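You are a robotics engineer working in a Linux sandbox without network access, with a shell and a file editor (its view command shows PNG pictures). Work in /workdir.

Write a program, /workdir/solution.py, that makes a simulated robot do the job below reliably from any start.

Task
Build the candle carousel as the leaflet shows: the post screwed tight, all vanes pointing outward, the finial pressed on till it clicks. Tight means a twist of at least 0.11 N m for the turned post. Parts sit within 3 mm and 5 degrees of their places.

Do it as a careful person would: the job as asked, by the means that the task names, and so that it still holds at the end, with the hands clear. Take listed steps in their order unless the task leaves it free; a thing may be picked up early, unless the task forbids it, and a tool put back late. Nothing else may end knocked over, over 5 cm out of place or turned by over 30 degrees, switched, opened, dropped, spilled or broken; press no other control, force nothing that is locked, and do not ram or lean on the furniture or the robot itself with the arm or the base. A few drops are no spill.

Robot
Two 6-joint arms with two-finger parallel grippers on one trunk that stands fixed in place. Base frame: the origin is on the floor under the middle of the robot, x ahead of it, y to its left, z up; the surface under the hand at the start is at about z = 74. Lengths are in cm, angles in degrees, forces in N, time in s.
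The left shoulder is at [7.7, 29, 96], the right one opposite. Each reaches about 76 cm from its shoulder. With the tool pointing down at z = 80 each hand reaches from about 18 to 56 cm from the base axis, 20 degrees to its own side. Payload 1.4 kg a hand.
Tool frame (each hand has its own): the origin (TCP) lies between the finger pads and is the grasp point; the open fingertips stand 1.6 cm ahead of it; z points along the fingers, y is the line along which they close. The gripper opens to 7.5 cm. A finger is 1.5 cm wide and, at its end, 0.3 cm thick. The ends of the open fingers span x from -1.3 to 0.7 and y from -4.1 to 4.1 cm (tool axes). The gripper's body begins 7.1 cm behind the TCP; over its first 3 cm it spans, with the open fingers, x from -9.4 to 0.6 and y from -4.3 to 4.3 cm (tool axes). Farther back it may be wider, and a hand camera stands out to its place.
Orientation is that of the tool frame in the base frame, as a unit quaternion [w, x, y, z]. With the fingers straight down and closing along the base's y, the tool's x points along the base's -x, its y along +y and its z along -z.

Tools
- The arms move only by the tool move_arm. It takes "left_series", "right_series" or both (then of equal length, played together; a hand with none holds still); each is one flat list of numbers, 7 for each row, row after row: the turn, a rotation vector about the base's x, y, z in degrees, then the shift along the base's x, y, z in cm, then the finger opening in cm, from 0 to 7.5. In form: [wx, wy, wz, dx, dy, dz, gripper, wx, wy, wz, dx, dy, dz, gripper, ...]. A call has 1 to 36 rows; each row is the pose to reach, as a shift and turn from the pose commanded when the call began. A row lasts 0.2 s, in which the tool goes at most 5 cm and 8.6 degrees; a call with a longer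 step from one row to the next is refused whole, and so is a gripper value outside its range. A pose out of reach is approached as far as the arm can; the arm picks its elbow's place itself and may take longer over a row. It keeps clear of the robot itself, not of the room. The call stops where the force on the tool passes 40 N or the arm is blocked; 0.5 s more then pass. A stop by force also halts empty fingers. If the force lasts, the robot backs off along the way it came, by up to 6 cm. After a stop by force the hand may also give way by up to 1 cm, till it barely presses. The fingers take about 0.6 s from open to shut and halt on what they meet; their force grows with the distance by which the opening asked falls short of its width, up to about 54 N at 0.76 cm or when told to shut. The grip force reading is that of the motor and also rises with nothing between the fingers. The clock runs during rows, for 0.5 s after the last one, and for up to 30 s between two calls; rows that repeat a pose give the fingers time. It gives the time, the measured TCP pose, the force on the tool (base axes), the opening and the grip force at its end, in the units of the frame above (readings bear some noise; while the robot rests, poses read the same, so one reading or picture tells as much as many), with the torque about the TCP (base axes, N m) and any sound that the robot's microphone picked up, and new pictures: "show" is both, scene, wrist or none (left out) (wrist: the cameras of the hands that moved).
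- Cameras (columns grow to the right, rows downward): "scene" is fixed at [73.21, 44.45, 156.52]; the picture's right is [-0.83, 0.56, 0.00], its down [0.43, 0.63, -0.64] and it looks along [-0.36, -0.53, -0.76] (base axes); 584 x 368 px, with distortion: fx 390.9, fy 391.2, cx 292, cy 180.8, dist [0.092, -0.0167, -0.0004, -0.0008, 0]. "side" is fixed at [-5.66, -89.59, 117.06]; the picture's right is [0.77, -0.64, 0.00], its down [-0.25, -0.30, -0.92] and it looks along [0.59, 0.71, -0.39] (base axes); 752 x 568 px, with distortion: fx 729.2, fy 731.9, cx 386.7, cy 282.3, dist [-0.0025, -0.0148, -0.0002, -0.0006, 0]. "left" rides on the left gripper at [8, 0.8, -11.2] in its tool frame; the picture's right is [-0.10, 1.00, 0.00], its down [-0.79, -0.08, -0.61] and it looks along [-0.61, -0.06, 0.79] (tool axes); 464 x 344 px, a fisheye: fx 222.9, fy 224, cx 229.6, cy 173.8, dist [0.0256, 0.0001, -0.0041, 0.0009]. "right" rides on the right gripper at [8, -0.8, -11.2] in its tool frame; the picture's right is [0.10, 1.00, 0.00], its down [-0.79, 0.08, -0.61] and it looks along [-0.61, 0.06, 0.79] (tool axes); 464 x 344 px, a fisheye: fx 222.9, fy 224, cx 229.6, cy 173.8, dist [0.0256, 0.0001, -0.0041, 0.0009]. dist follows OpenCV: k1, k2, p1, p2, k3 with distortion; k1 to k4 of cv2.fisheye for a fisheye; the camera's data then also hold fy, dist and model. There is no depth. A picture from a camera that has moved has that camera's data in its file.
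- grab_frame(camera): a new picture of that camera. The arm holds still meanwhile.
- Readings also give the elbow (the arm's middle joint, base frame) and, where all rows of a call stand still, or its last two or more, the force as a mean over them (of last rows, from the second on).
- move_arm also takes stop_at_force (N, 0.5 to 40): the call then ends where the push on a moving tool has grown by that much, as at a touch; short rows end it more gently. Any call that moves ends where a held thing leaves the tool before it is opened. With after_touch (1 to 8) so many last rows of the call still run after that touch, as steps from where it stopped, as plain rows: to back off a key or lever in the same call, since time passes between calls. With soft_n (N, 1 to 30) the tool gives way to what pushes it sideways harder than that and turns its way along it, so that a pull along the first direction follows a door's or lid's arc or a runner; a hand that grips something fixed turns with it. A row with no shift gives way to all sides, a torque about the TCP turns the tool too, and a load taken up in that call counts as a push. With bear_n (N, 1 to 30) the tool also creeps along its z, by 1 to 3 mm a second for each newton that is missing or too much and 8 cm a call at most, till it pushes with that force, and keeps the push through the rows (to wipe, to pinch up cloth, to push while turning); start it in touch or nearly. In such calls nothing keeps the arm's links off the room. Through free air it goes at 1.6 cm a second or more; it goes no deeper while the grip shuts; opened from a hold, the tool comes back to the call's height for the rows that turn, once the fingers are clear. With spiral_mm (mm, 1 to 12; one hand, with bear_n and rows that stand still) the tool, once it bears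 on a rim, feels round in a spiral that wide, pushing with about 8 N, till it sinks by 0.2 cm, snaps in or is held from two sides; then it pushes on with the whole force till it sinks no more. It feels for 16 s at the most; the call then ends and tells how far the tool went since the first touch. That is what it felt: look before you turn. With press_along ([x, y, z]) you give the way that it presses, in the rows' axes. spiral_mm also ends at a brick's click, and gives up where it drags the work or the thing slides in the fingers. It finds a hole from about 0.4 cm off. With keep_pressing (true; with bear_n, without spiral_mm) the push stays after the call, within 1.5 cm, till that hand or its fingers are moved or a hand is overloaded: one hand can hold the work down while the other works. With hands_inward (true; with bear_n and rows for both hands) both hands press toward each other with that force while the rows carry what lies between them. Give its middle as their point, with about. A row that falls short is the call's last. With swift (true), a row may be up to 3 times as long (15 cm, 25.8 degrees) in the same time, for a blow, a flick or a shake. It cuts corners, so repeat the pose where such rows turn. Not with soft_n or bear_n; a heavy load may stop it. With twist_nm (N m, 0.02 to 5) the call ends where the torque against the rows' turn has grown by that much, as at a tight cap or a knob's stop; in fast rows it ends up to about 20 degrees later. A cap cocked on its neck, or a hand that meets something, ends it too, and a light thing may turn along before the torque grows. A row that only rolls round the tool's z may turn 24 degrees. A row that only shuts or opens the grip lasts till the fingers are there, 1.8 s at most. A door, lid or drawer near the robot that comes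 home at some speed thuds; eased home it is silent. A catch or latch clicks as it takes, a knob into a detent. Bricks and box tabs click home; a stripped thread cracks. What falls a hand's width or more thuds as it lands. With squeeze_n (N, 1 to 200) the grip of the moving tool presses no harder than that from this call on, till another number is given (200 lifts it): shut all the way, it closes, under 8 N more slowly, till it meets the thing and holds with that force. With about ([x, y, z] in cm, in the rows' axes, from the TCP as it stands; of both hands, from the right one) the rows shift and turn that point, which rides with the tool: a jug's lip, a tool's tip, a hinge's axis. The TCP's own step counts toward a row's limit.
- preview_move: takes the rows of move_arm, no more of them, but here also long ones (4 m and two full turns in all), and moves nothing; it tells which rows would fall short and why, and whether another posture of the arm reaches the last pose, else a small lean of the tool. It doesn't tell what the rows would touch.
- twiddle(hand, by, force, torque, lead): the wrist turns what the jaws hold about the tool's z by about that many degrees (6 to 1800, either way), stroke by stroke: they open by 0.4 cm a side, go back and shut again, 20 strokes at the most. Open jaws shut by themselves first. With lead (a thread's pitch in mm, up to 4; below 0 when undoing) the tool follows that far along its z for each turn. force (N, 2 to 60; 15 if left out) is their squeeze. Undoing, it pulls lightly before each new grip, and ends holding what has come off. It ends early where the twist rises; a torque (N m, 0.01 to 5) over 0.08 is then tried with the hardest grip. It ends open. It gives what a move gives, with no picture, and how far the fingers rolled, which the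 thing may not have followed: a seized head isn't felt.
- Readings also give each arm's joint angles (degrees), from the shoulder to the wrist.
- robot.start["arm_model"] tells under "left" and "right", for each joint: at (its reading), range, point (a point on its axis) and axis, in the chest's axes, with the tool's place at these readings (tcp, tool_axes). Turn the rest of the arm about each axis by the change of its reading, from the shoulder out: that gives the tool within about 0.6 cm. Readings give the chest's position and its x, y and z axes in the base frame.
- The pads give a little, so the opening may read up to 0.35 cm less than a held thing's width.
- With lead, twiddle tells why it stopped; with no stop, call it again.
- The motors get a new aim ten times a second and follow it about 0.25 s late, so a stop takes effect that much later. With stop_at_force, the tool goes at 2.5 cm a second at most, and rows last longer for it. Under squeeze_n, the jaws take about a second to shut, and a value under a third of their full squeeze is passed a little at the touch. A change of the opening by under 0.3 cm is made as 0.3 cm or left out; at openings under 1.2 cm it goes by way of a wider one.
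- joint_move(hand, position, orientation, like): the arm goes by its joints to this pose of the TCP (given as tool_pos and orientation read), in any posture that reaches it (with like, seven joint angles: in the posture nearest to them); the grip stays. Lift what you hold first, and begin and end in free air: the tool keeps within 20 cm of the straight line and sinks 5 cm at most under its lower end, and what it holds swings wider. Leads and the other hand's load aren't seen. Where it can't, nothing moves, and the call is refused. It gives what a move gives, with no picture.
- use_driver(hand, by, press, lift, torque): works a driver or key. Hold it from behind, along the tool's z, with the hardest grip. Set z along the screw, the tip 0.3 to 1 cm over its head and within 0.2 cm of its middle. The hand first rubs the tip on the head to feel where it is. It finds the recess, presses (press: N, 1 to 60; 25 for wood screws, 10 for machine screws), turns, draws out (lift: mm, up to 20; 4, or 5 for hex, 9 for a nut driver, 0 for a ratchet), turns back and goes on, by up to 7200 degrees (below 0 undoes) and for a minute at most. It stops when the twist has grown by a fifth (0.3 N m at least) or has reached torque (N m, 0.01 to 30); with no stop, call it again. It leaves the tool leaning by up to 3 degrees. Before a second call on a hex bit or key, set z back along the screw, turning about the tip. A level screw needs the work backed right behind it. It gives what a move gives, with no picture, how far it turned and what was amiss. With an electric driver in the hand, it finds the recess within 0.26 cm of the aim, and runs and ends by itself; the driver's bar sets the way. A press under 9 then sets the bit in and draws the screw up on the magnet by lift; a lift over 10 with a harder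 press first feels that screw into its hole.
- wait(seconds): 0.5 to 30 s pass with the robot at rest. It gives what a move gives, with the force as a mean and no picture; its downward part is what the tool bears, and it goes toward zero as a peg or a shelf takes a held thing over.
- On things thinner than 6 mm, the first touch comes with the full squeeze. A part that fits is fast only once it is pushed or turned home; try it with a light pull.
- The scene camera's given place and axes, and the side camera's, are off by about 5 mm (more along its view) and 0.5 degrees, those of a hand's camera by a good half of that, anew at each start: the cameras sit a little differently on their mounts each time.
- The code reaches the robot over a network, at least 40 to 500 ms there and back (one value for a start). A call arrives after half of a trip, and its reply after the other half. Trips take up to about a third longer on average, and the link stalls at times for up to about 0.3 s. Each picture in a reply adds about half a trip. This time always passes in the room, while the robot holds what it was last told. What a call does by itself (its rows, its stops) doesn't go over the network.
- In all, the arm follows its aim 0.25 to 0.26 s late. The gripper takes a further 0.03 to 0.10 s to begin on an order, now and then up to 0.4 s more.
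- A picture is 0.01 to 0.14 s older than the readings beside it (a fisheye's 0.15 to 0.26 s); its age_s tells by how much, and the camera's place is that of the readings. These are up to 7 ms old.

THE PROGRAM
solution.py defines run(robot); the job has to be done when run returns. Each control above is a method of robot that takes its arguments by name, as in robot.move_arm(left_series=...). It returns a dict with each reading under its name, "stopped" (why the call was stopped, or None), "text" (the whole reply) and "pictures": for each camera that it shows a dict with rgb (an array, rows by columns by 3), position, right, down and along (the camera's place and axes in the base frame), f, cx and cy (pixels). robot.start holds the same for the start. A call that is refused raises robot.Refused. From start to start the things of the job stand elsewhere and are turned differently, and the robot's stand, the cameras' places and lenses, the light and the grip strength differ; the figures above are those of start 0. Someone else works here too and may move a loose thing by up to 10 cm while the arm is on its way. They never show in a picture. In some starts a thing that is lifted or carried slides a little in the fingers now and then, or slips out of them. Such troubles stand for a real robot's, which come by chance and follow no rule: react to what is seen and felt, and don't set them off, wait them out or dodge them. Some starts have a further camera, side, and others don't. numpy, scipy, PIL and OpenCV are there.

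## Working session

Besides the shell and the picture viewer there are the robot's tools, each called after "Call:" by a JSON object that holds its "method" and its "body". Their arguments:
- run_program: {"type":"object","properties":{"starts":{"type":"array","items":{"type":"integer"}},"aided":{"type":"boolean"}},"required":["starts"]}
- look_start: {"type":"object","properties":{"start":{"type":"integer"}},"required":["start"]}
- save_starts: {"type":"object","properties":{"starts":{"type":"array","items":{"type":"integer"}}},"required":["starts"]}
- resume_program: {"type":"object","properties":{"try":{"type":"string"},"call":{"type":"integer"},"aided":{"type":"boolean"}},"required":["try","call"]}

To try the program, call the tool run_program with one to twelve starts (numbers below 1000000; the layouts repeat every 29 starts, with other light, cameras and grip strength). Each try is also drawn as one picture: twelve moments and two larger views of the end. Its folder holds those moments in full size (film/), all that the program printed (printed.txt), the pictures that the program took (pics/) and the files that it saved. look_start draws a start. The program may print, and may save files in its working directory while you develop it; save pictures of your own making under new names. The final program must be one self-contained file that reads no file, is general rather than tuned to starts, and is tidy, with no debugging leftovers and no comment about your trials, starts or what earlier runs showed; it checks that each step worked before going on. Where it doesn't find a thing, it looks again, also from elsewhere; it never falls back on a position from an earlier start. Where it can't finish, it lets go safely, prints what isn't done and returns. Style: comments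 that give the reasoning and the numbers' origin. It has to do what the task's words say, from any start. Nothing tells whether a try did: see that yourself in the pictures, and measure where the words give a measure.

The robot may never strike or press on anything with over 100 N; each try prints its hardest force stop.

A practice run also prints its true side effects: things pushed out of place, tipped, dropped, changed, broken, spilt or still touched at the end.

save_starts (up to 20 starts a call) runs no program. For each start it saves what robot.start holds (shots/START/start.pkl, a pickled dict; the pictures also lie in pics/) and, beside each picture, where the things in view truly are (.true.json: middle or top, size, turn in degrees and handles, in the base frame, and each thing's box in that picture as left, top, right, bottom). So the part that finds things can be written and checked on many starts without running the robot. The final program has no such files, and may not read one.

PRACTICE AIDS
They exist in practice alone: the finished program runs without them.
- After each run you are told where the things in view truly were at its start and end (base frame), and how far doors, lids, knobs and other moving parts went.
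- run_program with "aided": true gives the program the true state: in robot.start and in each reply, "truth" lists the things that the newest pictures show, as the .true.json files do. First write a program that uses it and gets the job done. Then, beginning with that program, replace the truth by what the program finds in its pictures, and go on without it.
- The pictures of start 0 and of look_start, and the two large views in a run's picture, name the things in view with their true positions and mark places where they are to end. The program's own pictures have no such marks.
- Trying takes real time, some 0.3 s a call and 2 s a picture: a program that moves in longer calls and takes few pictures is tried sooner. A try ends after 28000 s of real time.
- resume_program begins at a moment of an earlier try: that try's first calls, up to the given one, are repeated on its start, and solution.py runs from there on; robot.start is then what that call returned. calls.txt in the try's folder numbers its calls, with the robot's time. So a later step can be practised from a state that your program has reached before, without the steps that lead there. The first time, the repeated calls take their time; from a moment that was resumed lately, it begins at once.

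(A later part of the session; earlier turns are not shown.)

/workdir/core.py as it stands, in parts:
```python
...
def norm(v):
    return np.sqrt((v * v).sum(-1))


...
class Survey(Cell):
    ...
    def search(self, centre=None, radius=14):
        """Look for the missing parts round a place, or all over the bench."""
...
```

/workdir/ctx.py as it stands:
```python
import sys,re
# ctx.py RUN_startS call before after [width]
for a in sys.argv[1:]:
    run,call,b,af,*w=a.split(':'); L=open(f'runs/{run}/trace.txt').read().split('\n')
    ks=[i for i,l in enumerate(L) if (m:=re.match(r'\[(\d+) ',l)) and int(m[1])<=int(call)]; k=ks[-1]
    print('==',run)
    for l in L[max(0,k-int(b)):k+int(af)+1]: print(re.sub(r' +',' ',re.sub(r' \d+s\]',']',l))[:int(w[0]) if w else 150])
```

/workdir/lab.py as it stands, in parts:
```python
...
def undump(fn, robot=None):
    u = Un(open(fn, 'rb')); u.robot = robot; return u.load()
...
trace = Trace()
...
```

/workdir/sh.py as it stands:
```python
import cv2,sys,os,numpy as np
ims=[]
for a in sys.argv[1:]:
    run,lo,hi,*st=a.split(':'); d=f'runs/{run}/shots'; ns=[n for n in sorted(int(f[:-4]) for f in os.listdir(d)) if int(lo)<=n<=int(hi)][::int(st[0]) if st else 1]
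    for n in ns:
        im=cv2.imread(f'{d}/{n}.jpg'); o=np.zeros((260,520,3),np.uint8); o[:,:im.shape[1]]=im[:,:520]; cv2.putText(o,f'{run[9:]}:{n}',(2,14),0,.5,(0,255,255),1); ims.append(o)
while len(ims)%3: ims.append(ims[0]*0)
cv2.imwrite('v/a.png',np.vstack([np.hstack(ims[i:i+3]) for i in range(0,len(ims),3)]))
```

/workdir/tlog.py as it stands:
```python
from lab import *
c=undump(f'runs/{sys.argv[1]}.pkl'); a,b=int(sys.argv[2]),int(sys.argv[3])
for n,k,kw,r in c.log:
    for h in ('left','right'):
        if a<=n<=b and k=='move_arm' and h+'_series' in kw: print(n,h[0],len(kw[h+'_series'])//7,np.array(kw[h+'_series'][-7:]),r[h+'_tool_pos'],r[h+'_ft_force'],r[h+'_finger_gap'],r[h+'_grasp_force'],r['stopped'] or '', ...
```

```bash
cd /workdir; cat src/30_arm.py; python tlog.py 036_start9/f951 944 951 1; python tlog.py 036_start9/f993 951 958 1
```

```text
# ---------------------------------------------------------------------------------------------
# One arm: where it truly is, and how to bring it somewhere in spite of its soft, sticky joints.
# ---------------------------------------------------------------------------------------------

# What lies between the motors' readings and the camera, fitted anew at each start: the stand's
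# tilt and place, the joints' zeros, their bend per N m, the camera's seat, and the gears' play.
STAND, ZERO, BEND, SEAT, PLAY = (slice(6 * k, 6 * k + 6) for k in range(5))
USUAL_ERRORS = np.r_[np.zeros(12), 0, 0.02, 0.05, 0.6, 0.5, 0, np.zeros(6), -0.15, -0.06, -0.04, -0.12, -0.15, -0.11]
ERROR_SPREAD = np.r_[1.0, 1.2, 0.4, 0.4, 0.4, 0.5, 0.8, 1.2, 1.2, 2, 2, 3, 1e-3, 0.05, 0.08, 0.3, 0.3, 1e-3,
                     0.3, 0.3, 0.3, 0.25, 0.25, 0.4, np.full(6, 0.05)]
# A moving joint trails its aim by about so many degrees, and by more for each N m that it bears.
FRICTION, LOAD_FRICTION = np.array([0.48, 0.5, 0.52, 1.05, 0.95, 0.75]), np.array([0, 0.115, 0.115, 0, 0, 0])
WAYS = np.array([[-1], [1]])                        # the two ways that a joint turns
STIFFNESS = np.radians([80, 80, 80, 10, 10, 10])    # N m per degree
SHYNESS = 2.2                                       # cm that the robot itself keeps between its links
ROW_CM, ROW_DEGREES, ROWS = 4.8, 8.2, 36            # just inside move_arm's limits


class Arm:
    def __init__(self, name, start):
        self.name, self.side = name, SIDES[name]
        self.errors = USUAL_ERRORS.copy()
        self.mount = inverse(read_pose(start, name)) @ picture_pose(start["pictures"][name])
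        self.play = np.zeros(6)
        self.take(start)
        self.aim = self.read.copy()                     # the commanded pose, as joint angles
        self.adrift = False                             # whether that is known only roughly
        self.lead = WAYS * FRICTION                     # aim less reading while moving either way
        self.strain = np.zeros(6)                       # the part of the aim that is there to push
        self.grip = min(self.gap, 7.5)                  # the commanded opening
        self.fix = np.eye(4)                            # what the last look nearby adds to the model
        self.trail = np.zeros((0, 6))                   # the way by which it came, to leave a tight place
        self.held, self.grasp = None, None              # the part in the hand, and in which grasp
        self.grasp_spoilt = False                       # whether that part has to be taken anew

    def take(self, reply):
        """The pose is read more finely than the joints are, but near full stretch it tells them badly."""
        fine, coarse = joints_for(self.side, read_pose(reply, self.name)), np.delete(reply[self.name + "_joint angles"], 2)
        self.read = fine if np.abs(fine - coarse).max() < 0.4 else coarse
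        self.gap = reply[self.name + "_finger_gap"]

    def lose_aim(self):
        self.aim, self.strain, self.adrift = self.read.copy(), np.zeros(6), True

    def bent(self, q, play, errors):
        return errors[..., ZERO] + errors[..., BEND] * weight_torques(self.side, q) + errors[..., PLAY] * play

    def stand(self, errors):
        return shift(6, 30 * self.side, 96) @ motion(errors[..., STAND]) @ shift(-6, -30 * self.side, -96)

    def camera_for(self, read, play, errors):
        tool = self.stand(errors) @ links(self.side, read + self.bent(read, play, errors))[-1]
        return tool @ self.mount @ motion(errors[..., SEAT])

    @property
    def camera(self):
        """The camera's pose in the tool frame."""
        return self.mount @ motion(self.errors[SEAT])

    @property
    def joints(self):
        """The true joint angles. All planning is done in these."""
        return self.read + self.bent(self.read, self.play, self.errors)

    @property
    def pose(self):
        return self.frames(self.joints)[-1]

    def frames(self, joints):
        stand = self.fix @ self.stand(self.errors)
        return [stand @ F for F in links(self.side, joints)]

    def solve(self, T):
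        return joints_for(self.side, inverse(self.fix @ self.stand(self.errors)) @ T)

    def spheres(self, joints, gap=None, load=None):
        """The arm at these joint angles, with a load (spheres in the tool frame), as spheres."""
        F = self.frames(joints)
        hand = [hand_spheres(self.gap if gap is None else gap)] + ([] if load is None else [load])
        return np.concatenate([carried(F[-1], balls) for balls in hand]
                              + [carried(F[k], LINK_SPHERES[k]) for k in LINK_SPHERES], -2)

    def solids(self, joints=None, gap=None, camera=True, margin=SHYNESS):
        F = self.frames(self.joints if joints is None else joints)
        return Solids.join([hand_solids(self.gap if gap is None else gap, camera).at(F[-1])]
                           + [solids.grown(margin).at(F[k]) for k, solids in LINK_SOLIDS.items()])

    def rows(self, aims):
        """Tool poses for these aims, with as many more between them as the row limits ask."""
        aims = np.vstack([self.aim, aims])
        while True:
            T = links(self.side, aims)[-1]
            step = numbers(inverse(T[:-1]) @ T[1:])
            long = np.flatnonzero((norm(step[:, :3]) > ROW_DEGREES) | (norm(step[:, 3:]) > ROW_CM))
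            if not len(long):
                return aims[1:]
            aims = np.insert(aims, long + 1, (aims[long] + aims[long + 1]) / 2, axis=0)

    def series(self, aims):
        T, now = links(self.side, aims)[-1], links(self.side, self.aim)[-1]
        rows = np.c_[numbers(T @ inverse(now))[:, :3], T[:, :3, 3] - now[:3, 3], np.full(len(T), self.grip)]
        return {self.name + "_series": rows.ravel().tolist()}

    def strain_for(self, joints, force):
        """How far the aim must lie beyond these joint angles for the tool to push with a force. It
        isn't along the push: the soft wrist would turn aside."""
        points, axes = joint_axes(self.side, joints)
        lever = links(self.side, joints)[-1][..., None, :3, 3] - points
        return np.cross(axes, lever / 100) @ force * (1 / STIFFNESS + self.errors[BEND])

    def aims_for(self, path):
        """Aims that lead each joint by its friction, in whichever way it has to move.

        Also returns the way (-1, 0, 1) in which each joint moves last, and how far it runs so."""
        aims, way, run = [], np.zeros(6), np.zeros(6)
        at, idle = self.joints, self.aim - self.strain - self.read
        for joints, torques in zip(path, np.abs(weight_torques(self.side, path))):
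            step = np.where(np.abs(joints - at) > 0.02, joints - at, 0)
            run = np.where(step * way < 0, 0, run) + np.abs(step)
            way, at = np.where(step != 0, np.sign(step), way), at + step
            lead = np.where(way > 0, self.lead[1], self.lead[0]) + way * LOAD_FRICTION * torques
            # A joint that stuck at its last try needs that lead and more to break away.
            lead = np.where((way * (idle - lead) > 0) & (way * (idle - lead) < 1) & (run < 1), idle, lead)
            bent = self.bent(at - self.errors[ZERO], np.where(way == 0, self.play, way), self.errors)
            aims.append(np.where(way == 0, self.aim - self.strain, at - bent + lead))
        return np.array(aims), way, run


def picture_pose(picture):
    return frame(np.array(picture["right"], float), picture["along"], np.array(picture["position"], float))
945 r 4 [-3.79  0.2   0.81 -0.41 -1.02 -1.7   0.  ] [34.47, 3.79, 96.31] [0.5, 1.4, 3.7] 2.2 60.0  
946 r 5 [-2.98  3.61  2.03 -0.17 -0.71 -2.21  0.  ] [34.7, 3.8, 96.17] [-1.9, 1.7, 7.8] 2.2 59.7  
947 r 4 [-5.12  5.97  1.   -1.28 -1.01 -2.69  0.  ] [34.55, 3.79, 95.94] [-3.2, -6.2, 9.3] 2.2 59.8  
948 r 4 [-7.52  3.5   1.39 -1.34 -2.61 -3.54  0.  ] [34.49, 3.78, 95.64] [-2.9, 0.3, 18.2] 2.18 59.6  right hand out of reach, approached as far as the arm can: row 3 (row 3: the arm would meet the robo
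949 r 3 [0. 0. 0. 0. 0. 0. 0.] [34.53, 3.8, 95.63] [-3.6, 0.6, 16.4] 2.18 61.1  
950 r 3 [0.   0.   0.   0.   0.   0.   3.84] [34.27, 3.55, 94.29] [-1.3, 1.1, 12.5] 3.72 0.1  
951 r 8 [ 0.58  0.49  0.01 -3.8  -0.16  1.59  3.84] [34.27, 3.55, 94.29] [-2.4, 0.3, 12.1] 3.72 0.2  right hand out of reach, approached as far as the arm can: row 1 (row 1: the arm would meet the robo
951 r 8 [ 0.58  0.49  0.01 -3.8  -0.16  1.59  3.84] [34.27, 3.55, 94.29] [-2.4, 0.3, 12.1] 3.72 0.2  right hand out of reach, approached as far as the arm can: row 1 (row 1: the arm would meet the robo
952 r 3 [0.   0.   0.   0.   0.   0.   3.72] [34.28, 3.55, 94.29] [-1.4, 0.6, 12.7] 3.73 0.1  
953 r 8 [ 2.26 -0.67 -0.57 -3.57  0.07  2.94  3.72] [30.77, 2.48, 94.18] [5.9, 2.5, 5.3] 3.74 0.0  
954 r 29 [ -0.04  46.58  -8.11   3.09 -37.23   8.46   3.72] [31.51, -37.37, 98.2] [-3.3, 2.9, -4.4] 3.71 0.1  
956 l 23 [12.48 80.58 85.47 -3.98  7.45  6.27  1.94] [38.05, 12.82, 102.09] [0.4, -0.4, -5.3] 1.94 0.1  
958 r 19 [61.83 -3.96 41.63  0.35 30.33  1.22  3.72] [31.96, -7.38, 99.97] [0.8, -2.6, 3.4] 3.71 0.1  
```

```bash
cd /workdir; grep -n "left the tool" runs/03[36]_start*/trace.txt | grep STOP | cut -c1-60; python - <<'E'
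from lab import *
c=undump('runs/036_start9/f993.pkl')
prev=None
for n,k,kw,r in c.log:
    if k=='joint_move': print(n,kw,r['time'],prev['time'],r['right_tool_pos'],prev['right_tool_pos'],r['text'][:300])
    if 'time' in r: prev=r
E
grep -h "FAILURE" runs/036_start*/trace.txt | sed 's/.*FAILURE //' | cut -c1-130 | sort | uniq -c | sort -rn
```

```text
runs/033_start14/trace.txt:138:[305 619s] STOP [24.06 66.05 
runs/033_start4/trace.txt:38:[119 339s] STOP [28.72 37.02 77
runs/033_start5/trace.txt:62:[162 425s] STOP [27.13 33.16 78
runs/033_start5/trace.txt:369:[908 1673s] STOP [  7.92  13.8
runs/036_start13/trace.txt:173:[363 866s] STOP [-17.9   67.0
955 {'hand': 'right', 'position': [31.509999999999984, -37.37, 98.19999999999997], 'orientation': [np.float64(0.09096194039025395), np.float64(-0.057975742226755445), np.float64(0.993584271955085), np.float64(-0.033985779926029)], 'like': [-12.42014560513264, -2.76204354649127, 0.0, 106.0993794655422, 65.55482052877996, 90.91276641646736, -19.187759890619592]} 1831.5 1830.6 [31.5, -37.36, 98.18] [31.51, -37.37, 98.2] time: 1831.5
left_tool_pos: [42.18, 6.1, 97.84]
left_orientation: [0.144, 0.103, 0.877, -0.447]
left_ft_force: [-0.9, 0.5, 1.7]
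left_moment: [0.05, 0.04, 0.0]
left_finger_gap: 1.94
left_grasp_force: 0.1
left_joint angles: [15.7, 18.8, 0.0, 99.2, 28.1, 42.3, 17.8]
left_elbow: [16.09, 27.1, 121.0]
rig
      7 Failed('not found: socket') recover < step < work
      7 Failed('not found: finial') recover < step < work
      7 Blocked('no way was found to take the hub') choose < fetch < fit < step < work
      3 Lost('the socket is not where it was') pick < move_aside < set_base < step < work
      3 Lost('the socket is not where it was') pick < fetch < fit < step < work
      3 Failed("the taper doesn't sit in its place") leave < fit < step < work
      2 Lost('the vane is not where it was') pick < fetch < fit < step < work
      2 Lost('the vane is not where it was') expect < spin < spin_for < fetch < fit < step < work
      2 Lost('the socket is not where it was') expect < pick < fetch < fit < step < work
      2 Failed('the taper did not find its hole') enter < fit < step < work
      2 Failed('the left camera found no place to watch from') watch < enter < fit < step < work
      2 Failed("the vane can't be brought to its place as it is held") best_of < fit < step < work
      1 Stopped('the right arm was stopped: out of reach') send < follow < glide < let_go < leave < fit < step < work
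      1 Lost('the taper is not where it was') expect < pick < fetch < fit < step < work
      1 Lost('the socket is not where it was') expect < pick < move_aside < set_base < step < work
      1 Lost('the hub is not where it was') expect < measure < enter < fit < step < work
      1 Lost('the finial is not where it was') pick < fetch < fit < step < work
      1 Failed('the vane did not find its hole') enter < fit < step < work
      1 Failed('the socket did not find its hole') enter < fit < step < work
      1 Failed('the right arm has no free way') reach < screw < tighten < step < work
      1 Failed('the right arm has no free way') reach < enter < fit < step < work
      1 Failed('the right arm fell short of its goal') travel < viewpoint < sweep < inspect < step < work
      1 Failed('the left arm has no free way') reach < pick < fetch < fit < step < work
      1 Failed('the left arm has no free way') reach < enter < fit < step < work
      1 Failed('the left arm fell short of its goal') travel < rest < reach < pick < fetch < fit < step < work
      1 Failed("the vane doesn't sit in its place") leave < fit < step < work
      1 Failed("the left arm can't reach that far") glide < pick < fetch < fit < step < work
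      1 Failed("the left arm can't reach that far") glide < line_up < enter < fit < step < work
```

```bash
cd /workdir; python ctx.py 033_start4:119:5:4:130 033_start5:162:5:4:130 033_start5:908:5:4:130 036_start13:363:7:7:130; ls runs/036_start9/s*.pkl | sort -V | head -5
```

```text
== 033_start4
[108] look post 0.71 [ 0.1 -0.17 0. ]
[110] look post 0.64 [ 0.02 -0.01 -0. ]
[115] closed 0.5 2.42 [-0.16 -0.56 -0.06 0.05 0.05 -0.06]
[117] look post 0.7 [ 0.02 0.12 -0.01]
[119] STOP [28.72 37.02 77.01 66.41 88.45 84.42] [28.71 35.48 74.75 69.11 89.14 83.49] stopped in row 18 (left hand): the held thi
[119] FAILURE Stopped('the left arm was stopped: stopped in row 18 (left hand): the held thing left the tool; the commanded pose i
[125] STEP 125 cpu 44 fitted 0
[132] FAILURE Failed('the right arm fell short of its goal') travel < viewpoint < sweep < search < recover < step < work
[135] FAILURE Failed('the right arm fell short of its goal') travel < viewpoint < sweep < search < recover < step < work
[138] FAILURE Failed('the right arm fell short of its goal') travel < viewpoint < sweep < search < recover < step < work
== 033_start5
[154] look post 0.72 [ 0.12 0.02 -0. ]
[156] look post 0.73 [ 0.03 -0.02 -0. ]
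[159] closed 0.3 2.45 [ 0.08 -0.02 -0.14 -0.03 -0.04 0.15]
[161] look post 0.67 [ 0.06 -0.04 -0.08]
[162] STOP [27.13 33.16 78.3 67.22 87.43 83.51] [14.16 37.72 72.47 70.27 88.89 87.89] stopped in row 4 (right hand): the held thin
[162] FAILURE Stopped('the right arm was stopped: stopped in row 4 (right hand): the held thing left the tool; the commanded pose 
[168] STEP 168 cpu 67 fitted 0
[184] found 0 [] missing ['post'] [[33.0, 5.0, 75.0], [47.0, 4.0, 75.0], [59.0, 5.0, 77.0]]
[184] found 0 [] missing ['post'] [[47.0, 4.0, 75.0], [33.0, 5.0, 76.0], [58.0, 4.0, 77.0]]
[184] found 0 [] missing ['post'] [[33.0, 5.0, 75.0], [47.0, 4.0, 75.0], [58.0, 5.0, 77.0]]
== 033_start5
[907] found 0 [] missing ['socket'] [[33.0, 10.0, 76.0], [64.0, -14.0, 76.0], [40.0, -17.0, 76.0]]
[907] found 0 [] missing ['socket'] [[32.0, 10.0, 76.0], [65.0, -14.0, 76.0], [39.0, -17.0, 77.0]]
[907] found 0 [] missing ['socket'] [[64.0, -14.0, 76.0], [32.0, 10.0, 76.0], [40.0, -17.0, 77.0]]
[907] FAILURE Failed('not found: socket') recover < step < work
[908] STOP [ 7.92 13.84 119.95 34.56 112.61 68.45] [ 16.75 27.04 104.39 26.23 82.72 -1.1 ] stopped in row 20 (left hand): the held
[908] FAILURE Stopped('the left arm was stopped: stopped in row 20 (left hand): the held thing left the tool; the commanded pose i
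[910] STEP 910 cpu 281 fitted 2
[926] found 0 [] missing ['socket'] [[40.0, 40.0, 77.0], [43.0, 22.0, 78.0], [42.0, 20.0, 78.0]]
[926] found 0 [] missing ['socket'] [[40.0, 40.0, 77.0], [39.0, 40.0, 78.0]]
[926] found 0 [] missing ['socket'] [[40.0, 40.0, 77.0], [43.0, 21.0, 78.0], [40.0, 40.0, 77.0]]
== 036_start13
[351] pick socket left 0 0 [57.5 42.8 75.6] 0
[353] look socket 0.66 [0.15 0.04 0. ]
[355] look socket 0.64 [0.03 0.03 0. ]
[360] closed 0.6 1.82 [ 0.2 0.18 0.38 -0.02 -0.03 -0.06]
[362] guessed socket 0.03 2 4
[362] look socket 0.03 [-0.05 -0.04 -0.09]
[362] FAILURE Lost('the socket is not where it was') expect < pick < fetch < fit < step < work
[363] STOP [-17.9 67.08 34.91 71.77 93.08 99.36] [-17.56 69.79 35.47 70.62 92.08 99.79] stopped in row 1 (left hand): the held thi
[369] STEP 369 cpu 80 fitted 3
[371] STEP 371 cpu 80 fitted 3
[387] found 0 [] missing ['socket'] [[56.0, 41.0, 76.0], [56.0, 41.0, 76.0], [56.0, 41.0, 76.0]]
[387] found 0 [] missing ['socket'] [[56.0, 41.0, 76.0], [56.0, 41.0, 76.0], [56.0, 41.0, 76.0]]
[387] found 1 [('socket', ([55.9, 40.9, 75.6]), 59)] missing [] []
[387] STEP 387 cpu 86 fitted 3
[387] pick socket left 3 0 [55.9 40.9 75.8] 36
runs/036_start9/s46.pkl
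runs/036_start9/s64.pkl
runs/036_start9/s83.pkl
runs/036_start9/s100.pkl
runs/036_start9/s175.pkl
```

```bash
cd /workdir; for f in runs/036_start*/trace.txt; do grep -B1 "dip taper" $f | grep -v '^--' | paste - - | sed 's/ grip.*\] dip//; s/ [0-9]*s\] off//' | awk -v f=${f:14:2} '{print f,$0}' | tr -s ' ' ; done | grep False$ | head -50; python ctx.py 036_start7:526:14:0:150
```

```text
0/ [468 [-0.3 0.33 1.84] [ 1.15 1.11 -0.73] taper True False
0/ [482 [-0.29 0.28 1.86] [ 0.83 0.32 -0.69] taper True False
1/ [530 [-0.16 0.23 1.87] [ 1.66 -0.74 0.06] taper True False
10 [476 [-0.05 -0.3 0.75] [-0.49 0.16 0.19] taper True False
10 [518 [-0.04 0.22 1.84] [-0.42 0.83 0.11] taper True False
10 [603 [-0.38 0.17 1.93] [2.04 0.86 0.38] taper True False
11 [534 [-0.4 0.1 1.88] [6.5 3.12 0.19] taper True False
11 [545 [-0.31 -0.26 1.86] [-1.23 0.71 0.84] taper True False
11 [587 [-0.25 -0.32 1.85] [-0.6 -0.39 -1.28] taper True False
11 [602 [-0.38 -0.21 1.86] [-0.34 -0.39 -1.1 ] taper True False
11 [691 [-0.39 0.1 1.94] [0.4 0.79 0.05] taper True False
11 [702 [-0.49 -0.06 1.92] [ 0.69 1. -0.34] taper True False
3/ [557 [-0.16 0.19 1.92] [ 0.79 -0.74 -0.17] taper True False
3/ [571 [-0.24 0.22 1.92] [ 0.84 -0.2 -0.01] taper True False
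5/ [471 [-0.45 -0.07 1.98] [-1.07 0.48 -0.15] taper True False
5/ [519 [-0.26 0.15 1.99] [ 0.19 1.54 -0.5 ] taper True False
6/ [410 [-0.23 0.33 0.76] [ 0.89 0.74 -0.34] taper True False
6/ [466 [-0.39 -0.1 1.98] [-1.64 1. 0.47] taper True False
6/ [477 [ 0.35 -0.06 1.93] [-0.26 -1.41 -0.19] taper True False
6/ [488 [-0.28 -0.15 1.92] [-1.17 0.63 0.53] taper True False
7/ [512 [-0.44 -0.14 1.91] [-0.77 1.34 0.49] taper True False
7/ [523 [-0.29 -0.07 1.88] [-0.79 0.62 0.37] taper True False
7/ [535 [-0.33 -0.11 1.92] [-0.74 0.56 0.26] taper True False
7/ [608 [-0.37 0.47 1.87] [ 1.35 0.08 -0.92] taper True False
7/ [619 [-0.16 0.35 1.89] [ 1.61 -0. -0.43] taper True False
7/ [630 [-0.29 -0.08 0.76] [ 1.26 -0.74 -0.31] taper True False
7/ [645 [-0.23 0.47 1.87] [ 1.68 0.41 -0.55] taper True False
7/ [672 [-0.21 0.35 1.78] [ 1.11 0.79 -0.72] taper True False
7/ [683 [-0.14 0.3 1.83] [ 0.9 -0.17 -0.75] taper True False
7/ [694 [-0.19 0.25 1.88] [ 1.23 0.27 -0.65] taper True False
7/ [705 [-0.3 0.26 1.8 ] [ 0.82 0.44 -0.66] taper True False
7/ [779 [-0.2 0.29 1.91] [ 0.39 -0.34 0.34] taper True False
7/ [790 [-0.26 0.28 1.95] [ 0.79 -0.22 -0.18] taper True False
9/ [436 [-0.33 -0.19 2.02] [-0.73 0.97 -0.03] taper True False
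9/ [480 [ 0.01 -0.35 0.67] [-0.15 0.54 0.78] taper True False
9/ [521 [-0.42 0.26 2.07] [0.47 1.31 0.07] taper True False
9/ [532 [-0.21 0.05 1.99] [-0.95 0.58 -0.33] taper True False
== 036_start7
[507] look taper 0.71 [ 0.05 -0. -0.01] socket 0.72 [ 0.01 -0.01 0. ] base 0.85 [-0. 0. 0.]
[507] off [-0.42 -0.09 2.33] [-4.79 5.73 -0.01] grip [ 0.09 0.01 -0.05 0. -0. 0. ]
[512] look taper 0.69 [-0.02 -0.02 -0.01] socket 0.69 [-0. 0.04 -0.01] base 0.88 [-0.02 0.01 0. ]
[512] off [-0.44 -0.14 1.91] [-0.77 1.34 0.49] grip [ 0.02 0.03 -0.01 0. -0. 0. ]
[512] dip taper True False
[515] look taper 0.66 [-0.02 0.09 -0.02] socket 0.7 [ 0.03 -0.03 -0.01] base 0.88 [0.02 0. 0. ]
[515] off [-0.22 0.31 3.05] [ 1.63 0.17 -0.15] grip [-0.04 0.72 0.04 -0. -0. -0. ]
[516] trim 0.5103644777178502
[518] look taper 0.71 [ 0. -0.04 0.05] socket 0.67 [-0.02 0.01 0.01] base 0.85 [-0.01 0. 0. ]
[518] off [-0.21 -0.21 2.4 ] [-4.21 5.67 -0.35] grip [ 0.16 -0.03 -0.09 0. -0. 0. ]
[523] look taper 0.67 [ 0.02 -0.05 -0.02] socket 0.68 [ 0.01 0.01 -0.01] base 0.87 [ 0. -0.01 0. ]
[523] off [-0.29 -0.07 1.88] [-0.79 0.62 0.37] grip [ 0.05 0.02 -0.03 0. -0. 0. ]
[523] dip taper True False
[526] look taper 0.75 [-0.01 0.08 -0.03] socket 0.68 [-0.03 0.03 0. ] base 0.86 [ 0. -0.01 0. ]
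[526] off [0.04 0.14 2.94] [-0.77 0.18 -0.38] grip [ 0.1 -1.25 -0.06 0.04 0. -0.04]
```

```bash
cd /workdir; python sh.py 036_start7:504:546
```

```text
(no output)
```

View /workdir/v/a.png

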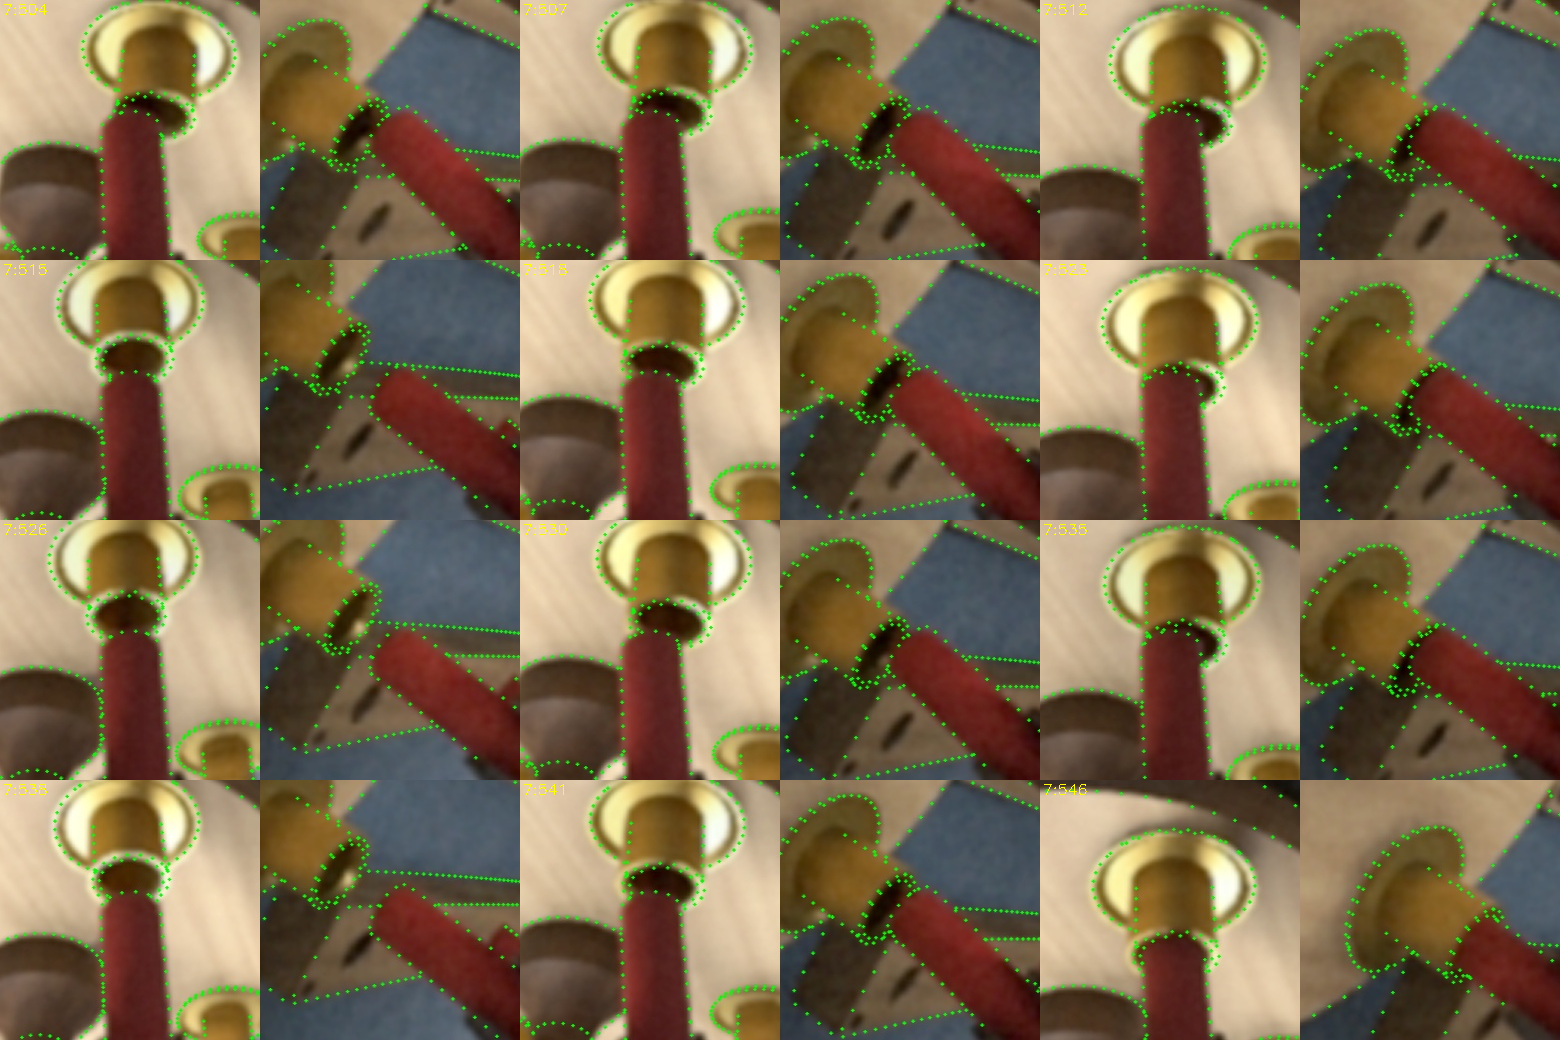

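```bash
cd /workdir; python - <<'E'
import re,glob,collections,numpy as np
ent={'taper':1.85,'vane':1.43,'finial':.85,'hub':2.59,'post':1.3}
for run in ('033','036'):
  res=collections.defaultdict(list)
  for f in glob.glob(f'runs/{run}_start*/trace.txt'):
    L=open(f).read().split('\n'); kind=None; prev=None; was_trim=False
    for i,l in enumerate(L):
        if '] off ' in l:
            k=re.search(r'\] look (\w+)',L[i-1]); 
            if not k: continue
            k=k[1]; v=np.array(re.search(r'off \[([^\]]*)\]',l)[1].split(),float)
            j=i-2
            while 'guessed' in L[j]: j-=1
            if k in ent and '] off' in L[j] and prev is not None and prev[2]<ent[k]+.65 and v[2]<ent[k]+.2: res[k].append(np.r_[prev,v])
            prev=v
  for k,r in res.items():
    r=np.array(r); ok=r[:,5]<ent[k]-.2; d=np.hypot(r[:,3]-r[:,0],r[:,4]-r[:,1])
    print(run,k,len(r),'ok',ok.sum(),'pre lat ok/fail',np.hypot(r[ok,0],r[ok,1]).mean().round(2),np.hypot(r[~ok,0],r[~ok,1]).mean().round(2) if (~ok).any() else '','post lat',np.hypot(r[ok,3],r[ok,4]).mean().round(2),np.hypot(r[~ok,3],r[~ok,4]).mean().round(2) if (~ok).any() else '','drift',d.mean().round(2), 'z ok',np.percentile(ent[k]-r[ok,5],[5,25,50,75]).round(2))
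E
grep -h "\] sink" runs/036_start*/trace.txt | awk '{print}' | python -c "
import sys,re,numpy as np
z=[np.array(re.search(r'\[([^\]]*)\] \[',l.split('sink')[1])[1].split(),float) for l in sys.stdin if 'sink 3' in l]
z=np.array(z); print(len(z),np.percentile(z[:,5],[0,5,25,50,75,90,95,98,100]).round(2)); print(np.sort(z[:,5])[-14:])"; grep -h "\] left" runs/036_start*/trace.txt | python -c "
import sys,re,numpy as np
z=np.array([np.array(re.search(r'left \[([^\]]*)\]',l)[1].split(),float) for l in sys.stdin]); n=np.linalg.norm(z[:,3:],axis=1); print(len(z),np.percentile(n,[50,75,90,95]).round(2)); print(z[np.argsort(-n)[:10]])"
```

```text
033 post 12 ok 11 pre lat ok/fail 0.04 0.09 post lat 0.06 0.08 drift 0.07 z ok [0.35 0.41 0.5  0.63]
033 taper 38 ok 29 pre lat ok/fail 0.06 0.07 post lat 0.1 0.19 drift 0.13 z ok [0.38 0.44 0.51 0.58]
033 hub 8 ok 7 pre lat ok/fail 0.07 0.05 post lat 0.08 0.05 drift 0.13 z ok [0.32 0.47 0.65 0.71]
033 vane 51 ok 41 pre lat ok/fail 0.06 0.05 post lat 0.06 0.16 drift 0.09 z ok [0.35 0.41 0.47 0.52]
033 finial 10 ok 6 pre lat ok/fail 0.06 0.05 post lat 0.05 0.26 drift 0.14 z ok [0.27 0.35 0.44 0.55]
036 post 13 ok 12 pre lat ok/fail 0.06 0.03 post lat 0.06 0.18 drift 0.09 z ok [0.38 0.5  0.53 0.57]
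036 taper 78 ok 49 pre lat ok/fail 0.34 0.38 post lat 0.14 0.37 drift 0.26 z ok [0.88 1.07 1.15 1.31]
036 hub 11 ok 11 pre lat ok/fail 0.05  post lat 0.05  drift 0.07 z ok [0.43 0.5  0.56 0.58]
036 vane 81 ok 59 pre lat ok/fail 0.06 0.09 post lat 0.07 0.09 drift 0.09 z ok [0.26 0.4  0.48 0.53]
036 finial 13 ok 10 pre lat ok/fail 0.05 0.06 post lat 0.05 0.08 drift 0.08 z ok [0.29 0.44 0.5  0.58]
187 [-0.25 -0.13 -0.04  0.02  0.08  0.15  0.19  0.2   0.99]
[0.17 0.18 0.18 0.18 0.19 0.19 0.19 0.19 0.2  0.2  0.21 0.21 0.23 0.99]Traceback (most recent call last):
  File "<string>", line 3, in <module>
    z=np.array([np.array(re.search(r'left \[([^\]]*)\]',l)[1].split(),float) for l in sys.stdin]); n=np.linalg.norm(z[:,3:],axis=1); print(len(z),np.percentile(n,[50,75,90,95]).round(2)); print(z[np.argsort(-n)[:10]])
                         ~~~~~~~~~~~~~~~~~~~~~~~~~~~~~~~~~^^^
TypeError: 'NoneType' object is not subscriptable
```

```bash
cd /workdir; cat /tmp/a.py; python /tmp/a.py 036_start9/f993 975 993; grep -n "fell short" runs/036_start*/trace.txt | cut -c1-60; grep -c "\] press" runs/03[36]_start*/trace.txt | grep -v ":0"
```

```text
import sys; sys.path.insert(0,'/workdir')
from lab import *
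c=undump(f'runs/{sys.argv[1]}.pkl'); a,b=int(sys.argv[2]),int(sys.argv[3])
for n,k,kw,r in c.log:
    if a<=n<=b and k!='grab_frame':
        print(n,k,[ (h,len(v)//7) if 'series' in h else (h,v) for h,v in kw.items() if h not in ('position','orientation','like')], 'L',np.delete(r['left_joint angles'],2),'R',np.delete(r['right_joint angles'],2), said(r)[:260])
for arm in c.arms: print(arm.name, arm.aim, arm.read, arm.lead, arm.adrift)
975 move_arm [('left_series', 10)] L [-15.8  26.7 106.   64.8  41.7 -89.2] R [ 43.7  12.   83.8  43.8  70.6 -95.9] 
977 move_arm [('right_series', 25)] L [-15.7  26.6 106.1  64.7  41.8 -89.2] R [52.8 22.3 63.2 77.9 85.5 31.4] 
979 move_arm [('left_series', 10)] L [-24.7  25.4 121.6  46.5  36.7 -52. ] R [52.8 22.3 63.2 78.  85.5 31.5] 
981 move_arm [('right_series', 14)] L [-24.7  25.3 121.7  46.5  36.7 -52. ] R [35.1  3.  92.5 62.7 70.5 48.6] 
983 move_arm [('left_series', 15)] L [-19.9 -26.8 140.   49.   47.6 -61.5] R [35.   2.9 92.6 62.6 70.5 48.6] 
985 move_arm [('right_series', 22)] L [-19.9 -26.8 140.2  49.1  47.6 -61.6] R [ -4.6  11.7 106.5  59.2  44.3 -68.5] 
987 move_arm [('left_series', 27)] L [ 28.9 -16.9 126.7  34.6  82.2 109.8] R [ -4.7  11.8 106.8  59.   44.2 -68.5] 
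989 move_arm [('right_series', 16)] L [ 29.  -16.9 126.8  34.6  82.2 109.9] R [15.7 30.6 81.8 45.8 32.3 33.4] 
991 move_arm [('left_series', 18)] L [ -1.5  25.5 120.   -0.7  40.5 111. ] R [15.8 30.8 81.7 45.8 32.3 33.4] 
993 move_arm [('right_series', 12)] L [ -1.6  25.6 119.9  -0.7  40.5 111. ] R [ 8.  39.6 93.7 29.6 11.5 -6.6] 
left [ -1.77  26.72 119.26  -2.32  39.67 111.89] [ -1.6   25.55 119.93  -0.78  40.49 111.12] [[-0.29 -0.69 -0.64 -1.46 -0.95 -0.94]
 [ 0.52  0.37  0.38  1.48  0.99  0.8 ]] False
right [ 8.63 44.13 95.86 28.82 20.66 -8.26] [ 8.05 39.63 93.59 29.8  11.54 -6.7 ] [[-0.14 -0.95 -0.47 -1.31 -0.8  -0.54]
 [ 0.55  0.43  0.55  1.27  1.06  0.78]] True
runs/036_start11/trace.txt:187:[383 819s] FAILURE Failed('th
runs/036_start9/trace.txt:538:[993 2180s] FAILURE Failed('th
runs/036_start3/trace.txt:2
```

```bash
cd /workdir; sed -n 1,128p src/20_kinematics.py
```

```text
# ---------------------------------------------------------------------------------------------
# The arms' build. Link lengths and joint ranges are those of robot.start["arm_model"].
# ---------------------------------------------------------------------------------------------

SIDES = {"left": 1, "right": -1}
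UPPER_ARM, FOREARM, WRIST_LINK, HAND = 26.4, (24.5, 0.0, 6.0), 7.4, (16.63, 0.0, -4.4)
# The range that is planned in: room is left for the servo's offsets, and the elbow and wrist keep
# away from their stretched ends, where the tool pose no longer tells the joints apart.
PLAN_RANGE = np.array([[-80, -35, 20, -82, 14, -110], [95, 105, 148, 82, 166, 110]], float)


def links(side, q):
    """The frames of the five links and of the tool, for joint angles (..., 6)."""
    out = [shift(6, 30 * side, 96) @ turn(Z, -side * q[..., 0])]
    out.append(out[-1] @ shift(x=2) @ turn(Y, q[..., 1]))
    out.append(out[-1] @ shift(z=UPPER_ARM) @ turn(Y, q[..., 2] - 90))
    out.append(out[-1] @ shift(*FOREARM) @ turn(Y, q[..., 3]))
    out.append(out[-1] @ shift(x=WRIST_LINK) @ turn(Z, side * (q[..., 4] - 90)))
    out.append(out[-1] @ turn(X, -side * q[..., 5]) @ (shift(*HAND) @ turn(Y, 90)))
    return out


def joints_for(side, T):
    """Joint angles for tool poses, elbow up; NaN where a pose is too far."""
    wrist = T[..., :3, 3] - HAND[0] * T[..., :3, 2] + HAND[2] * T[..., :3, 0] - [6, 30 * side, 96]
    swing = np.arctan2(wrist[..., 1], wrist[..., 0])
    M = turn(Z, -np.degrees(swing)) @ T @ turn(Y, -90)
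    pitch = np.arctan2(-M[..., 2, 0], M[..., 0, 0])
    out = np.hypot(wrist[..., 0], wrist[..., 1]) - 2 - WRIST_LINK * np.cos(pitch)
    up = wrist[..., 2] + WRIST_LINK * np.sin(pitch)
    span = np.hypot(out, up)
    cosine = (UPPER_ARM ** 2 + span ** 2 - np.dot(FOREARM, FOREARM)) / (2 * UPPER_ARM * span)
    upper = np.arctan2(up, out) + np.arccos(np.where(np.abs(cosine) < 1, cosine, np.nan))
    fore = np.arctan2(FOREARM[2], FOREARM[0]) - np.arctan2(up - UPPER_ARM * np.sin(upper),
                                                           out - UPPER_ARM * np.cos(upper))
    return np.degrees(np.stack([-side * swing, np.pi / 2 - upper, fore + upper,
                                (pitch - fore + np.pi) % (2 * np.pi) - np.pi,
                                np.pi / 2 + side * np.arcsin(np.clip(M[..., 1, 0], -1, 1)),
                                -side * np.arctan2(-M[..., 1, 2], M[..., 1, 1])], -1))


def joint_axes(side, q):
    """A point on each joint's axis, and the axis' direction; both (..., 6, 3)."""
    F = links(side, q)
    points = [f[..., :3, 3] for f in F[:5]] + [F[4][..., :3, 3]]
    axes = [-side * F[0][..., :3, 2]] + [f[..., :3, 1] for f in F[1:4]]
    axes += [side * F[4][..., :3, 2], -side * F[4][..., :3, 0]]
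    return np.stack(points, -2), np.stack(axes, -2)


def weight_torques(side, q):
    """About what the arm's own weight asks of each joint, in N m. Light arms bend under it."""
    F = links(side, q)
    points, axes = joint_axes(side, q)
    out = np.zeros(np.shape(q))
    for link, newtons, centre in ((1, 14.4, (0, 0, 13)), (2, 9.6, (12, 0, 5.4)), (3, 8.5, (6.3, 0, 0.3)),
                                  (4, 5.4, (7.5, 0, 0))):
        lever = (F[link] @ np.r_[centre, 1])[..., None, :3] - points
        torque = newtons * (lever[..., 0] * axes[..., 1] - lever[..., 1] * axes[..., 0]) / 100
        out[..., :link + 1] += torque[..., :link + 1]
    return out


def spare_range(q):
    """Degrees left to the nearest end of the planned range; below 0 for a pose out of reach."""
    return np.nan_to_num(np.minimum(q - PLAN_RANGE[0], PLAN_RANGE[1] - q).min(-1), nan=-99.0)


def read_pose(reply, name):
    w, x, y, z = reply[name + "_orientation"]
    T = shift(*reply[name + "_tool_pos"])
    T[:3, :3] = Rotation.from_quat([x, y, z, w]).as_matrix()
    return T


# A finger in cross sections: (z, its back's x, its thickness), measured in the hand cameras'
# pictures and rounded up to the task's figures. Its front is straight, at x = FINGER_FRONT.
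FINGER = ((1.55, -0.7, 0.3), (0.23, -1.85, 0.45), (-1.27, -2.8, 0.7), (-3.2, -4.6, 1.5), (-5.6, -9.0, 2.5))
FINGER_FRONT = 0.65


def finger_clouds():
    """Corner points of the +y finger's convex pieces, its pad at y = 0."""
    ring = [box((back, FINGER_FRONT), (0, thick), (z,)) for z, back, thick in FINGER]
    return [np.vstack(pair) for pair in zip(ring, ring[1:])]


def finger_points():
    """Points on the +y finger's skin, densest at the tip."""
    z, back, thick = np.array(FINGER[::-1]).T
    return np.vstack([box(np.linspace(np.interp(at, z, back), FINGER_FRONT, across),
                          (0, np.interp(at, z, thick)), (at,))
                      for at, across in ((1.55, 3), (0.9, 4), (0.23, 4), (-0.6, 4), (-1.5, 4), (-2.6, 4),
                                         (-4.0, 4), (-5.6, 4))])


FINGER_SOLIDS, FINGER_POINTS = Solids.around(*finger_clouds()), spheres(finger_points())
MIRROR = np.diag([1.0, -1.0, 1.0, 1.0])
# The gripper's body, its motor and the camera's boom (tool frame), as solids and as spheres.
BODY_SOLIDS = Solids.around(box((-9.6, 0.9), (-5.2, 5.2), (-10.2, -5.6)), drum(3.6, -17, -10) + [-4.4, 0, 0])
CAMERA_SOLIDS = Solids.around(box((6.2, 9.9), (-2.3, 2.3), (-13.2, -9.6)), box((-1, 7), (-1.3, 1.3), (-13, -10.4)))
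BODY_SPHERES = np.vstack([spheres(box((-8.2, -5.7, -3.1, -0.5), (-3.9, -1.3, 1.3, 3.9), (-7.2, -9.2)), 1.7),
                          spheres(box((-4.4,), (0,), (-11.5, -14, -16.6)), 4.0),
                          spheres(box((1, 2.8, 4.6), (0,), (-11.7,)), 1.3), [[8.1, 0, -11.4, 2.4]]])
# Upper arm, forearm and the link to the wrist, each in its own frame.
LINK_SOLIDS = {1: Solids.around(box((-4, 4), (-5, 5), (0, 30.5))),
               2: Solids.around(box((-3.5, 27.5), (-4.5, 4.5), (1.5, 9.5))),
               3: Solids.around(box((0, 10.5), (-3.8, 3.8), (-3.5, 7.5)))}
LINK_SPHERES = {1: spheres(box((0,), (0,), (20, 26.4)), 5.0),
                2: spheres(box((3, 8.5, 14, 19.5, 24.5), (0,), (6,)), 4.4),
                3: spheres([(3, 0, 2), (7.4, 0, 4.5)], 4.0)}
# The robot's slab, its mast and the two shoulders.
TRUNK = Solids.around(box((-15, 17.5), (-43, 43), (70, 86)), drum(4, 86, 170) + [-2, 0, 0],
                      drum(7, 86, 101) + [6, 30, 0], drum(7, 86, 101) + [6, -30, 0])


def hand_solids(gap, camera=True):
    finger = FINGER_SOLIDS.at(shift(y=gap / 2))
    return Solids.join([finger, finger.at(MIRROR), BODY_SOLIDS] + [CAMERA_SOLIDS] * camera)


def hand_spheres(gap):
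    """The hand at one opening or at many. All but the fingers is padded, as it is known less well."""
    finger = FINGER_POINTS + np.multiply.outer(gap, [0, 0.5, 0, 0])[..., None, :]
    body = np.broadcast_to(BODY_SPHERES + [0, 0, 0, 0.4], np.shape(gap) + BODY_SPHERES.shape)
    return np.concatenate([finger, finger * [1, -1, 1, 1], body], -2)
```

```bash
cd /workdir; python /tmp/a.py 036_start11/f383 368 383; python ctx.py 036_start11:383:12:8:140;  python tlog.py 036_start9/f993 993 993 1; python - <<'E'
from lab import *
c=undump('runs/036_start9/f993.pkl')
n,k,kw,r=c.log[-1]; print(r['text'][:900]); print(c.arms[1].pose)
E
```

```text
368 move_arm [('left_series', 3), ('squeeze_n', 35)] L [-29.2  28.6 130.3 -12.9  51.9 -48.5] R [ 15.2  29.  111.9  40.6  74.3  85.8] 
369 move_arm [('left_series', 3), ('squeeze_n', 35)] L [-29.1  28.6 130.3 -12.9  51.9 -48.5] R [ 15.2  28.9 111.9  40.6  74.3  85.8] 
370 move_arm [('left_series', 8)] L [-29.   22.8 129.3  -5.9  52.1 -48.4] R [ 15.2  28.9 111.8  40.6  74.3  85.8] 
372 move_arm [('right_series', 18)] L [-29.   22.7 129.1  -5.8  52.1 -48.4] R [-8.4 -5.9 95.5 70.2 90.2  2.4] 
373 move_arm [('left_series', 36)] L [ 46.9  70.3  31.5  23.8  70.2 -21.4] R [-8.5 -6.  95.2 70.4 90.3  2.4] 
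374 move_arm [('left_series', 4)] L [ 47.   76.8  30.   24.7  70.6 -21.2] R [-8.5 -6.  95.2 70.4 90.3  2.4] 
376 move_arm [('left_series', 5)] L [ 46.4  76.9  35.   19.2  70.3 -21. ] R [-8.5 -6.  95.2 70.4 90.3  2.4] 
377 move_arm [('left_series', 5)] L [ 46.3  77.   36.8  15.5  69.4 -20.9] R [-8.6 -6.  95.1 70.4 90.3  2.3] 
378 move_arm [('left_series', 3)] L [ 46.3  77.1  36.7  15.6  69.3 -20.8] R [-8.6 -6.  95.1 70.4 90.3  2.3] 
379 move_arm [('left_series', 3)] L [ 46.4  77.   36.6  15.6  69.4 -20.9] R [-8.6 -6.  95.1 70.4 90.3  2.3] left hand out of reach, approached as far as the arm can: row 1 (row 1: the arm is stretched; short by 0.0 cm and 3.0 degrees)
380 move_arm [('left_series', 3)] L [ 46.4  77.   36.6  15.6  69.4 -20.9] R [-8.6 -6.1 95.  70.4 90.3  2.3] 
381 move_arm [('left_series', 8)] L [ 44.5  66.2  60.2   3.1  67.9 -22.7] R [-8.6 -6.1 95.  70.4 90.3  2.3] 
383 move_arm [('left_series', 34)] L [ -9.6  -7.2 102.9  62.6  91.3  -3.2] R [-8.6 -6.1 94.8 70.5 90.3  2.3] 
left [-8.02 -7.03 96.46 69.84 93.18 -0.52] [ -9.61  -7.15 102.85  62.56  91.27  -3.31] [[-0.16 -0.88 -0.62 -1.76 -1.09 -0.79]
 [ 0.38  0.34  0.15  1.17  1.29  0.93]] True
right [-8.6  -7.5  94.21 71.45 91.45  1.59] [-8.59 -6.08 94.8  70.49 90.36  2.31] [[-0.37 -1.07 -0.49 -1.18 -1.09 -1.04]
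 [ 0.36  0.06  0.53  1.05  1.13  0.73]] False
== 036_start11
[362] pick socket left 22 0 [43.6 41.4 75.6] 49
[364] look socket 0.63 [ 0.17 -0.05 0. ]
[366] look socket 0.58 [-0.02 0.02 -0. ]
[369] closed 0.6 1.87 [-0.45 -0.27 0.21 -0.21 0.28 0.03]
[371] look socket 0.62 [-0.02 0.04 -0.05]
[371] put socket [ 49.6 -21.5 74. ] 0
[375] look socket 0.64 [ 0.21 -0.02 0.06]
[377] down [-1.36 -0.53 -0.52 0.16 -0.47 -0.06]
[379] STOP [ 45.86 79.08 37.23 15.51 68.84 -20.13] [ 46.41 77.02 36.63 15.58 69.51 -20.86] left hand out of reach, approached as far as the 
[382] guessed socket 0.51 31 37
[382] look socket 0.61 [ 0.13 -0.05 0. ]
[382] pick socket right 0 0 [ 49.8 -22.1 75.6] 0
[383] FAILURE Failed('the left arm fell short of its goal') travel < rest < reach < pick < fetch < fit < step < work
[385] STEP 385 cpu 74 fitted 4
[385] pick socket right 0 0 [ 49.8 -22.1 75.6] 0
[387] look socket 0.74 [ 0.01 0.39 -0. ]
[389] look socket 0.66 [ 0. 0. -0.]
[394] closed 0.8 1.85 [ 0.09 -0.03 0.15 0.03 0.02 -0.04]
[396] look socket 0.75 [ 0.26 0. -0.09]
[398] watch [-5.95 20.94 7.37]
[400] guessed base 0.1 47 92
993 r 12 [ 10.01 -25.18  13.11  -0.47  -5.84 -14.56   3.72] [43.24, -8.38, 91.91] [1.1, -1.5, 7.8] 3.71 0.2  
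time: 1974.8
left_tool_pos: [48.63, 15.87, 91.64]
left_orientation: [0.167, 0.65, -0.585, 0.455]
left_ft_force: [-7.9, -2.3, 3.1]
left_moment: [0.08, 0.04, 0.08]
left_finger_gap: 1.94
left_grasp_force: 0.0
left_joint angles: [-1.6, 25.6, 0.0, 119.9, -0.7, 40.5, 111.0]
left_elbow: [19.4, 30.4, 119.82]
right_tool_pos: [43.24, -8.38, 91.91]
right_orientation: [0.107, -0.191, 0.748, 0.627]
right_ft_force: [1.1, -1.5, 7.8]
right_moment: [-0.23, 0.07, 0.03]
right_finger_gap: 3.71
right_grasp_force: 0.2
right_joint angles: [8.0, 39.6, 0.0, 93.7, 29.6, 11.5, -6.6]
right_elbow: [24.6, -27.41, 116.32]
right joints allow a turn about the tool's z of: [130.0, -110.0]
chest position: [-0.02, 0.0, 96.01]
chest axes: [[1.0, 0.0, 0.0002], [0.0, 1.0, 0.0], [-0.0002, 0.0, 1.0]]
[[-0.93 -0.37 -0.08 42.66]
 [-0.16  0.19  0.97 -8.21]
 [-0.34  0.91 -0.24 91.32]
 [ 0.    0.    0.    1.  ]]
```

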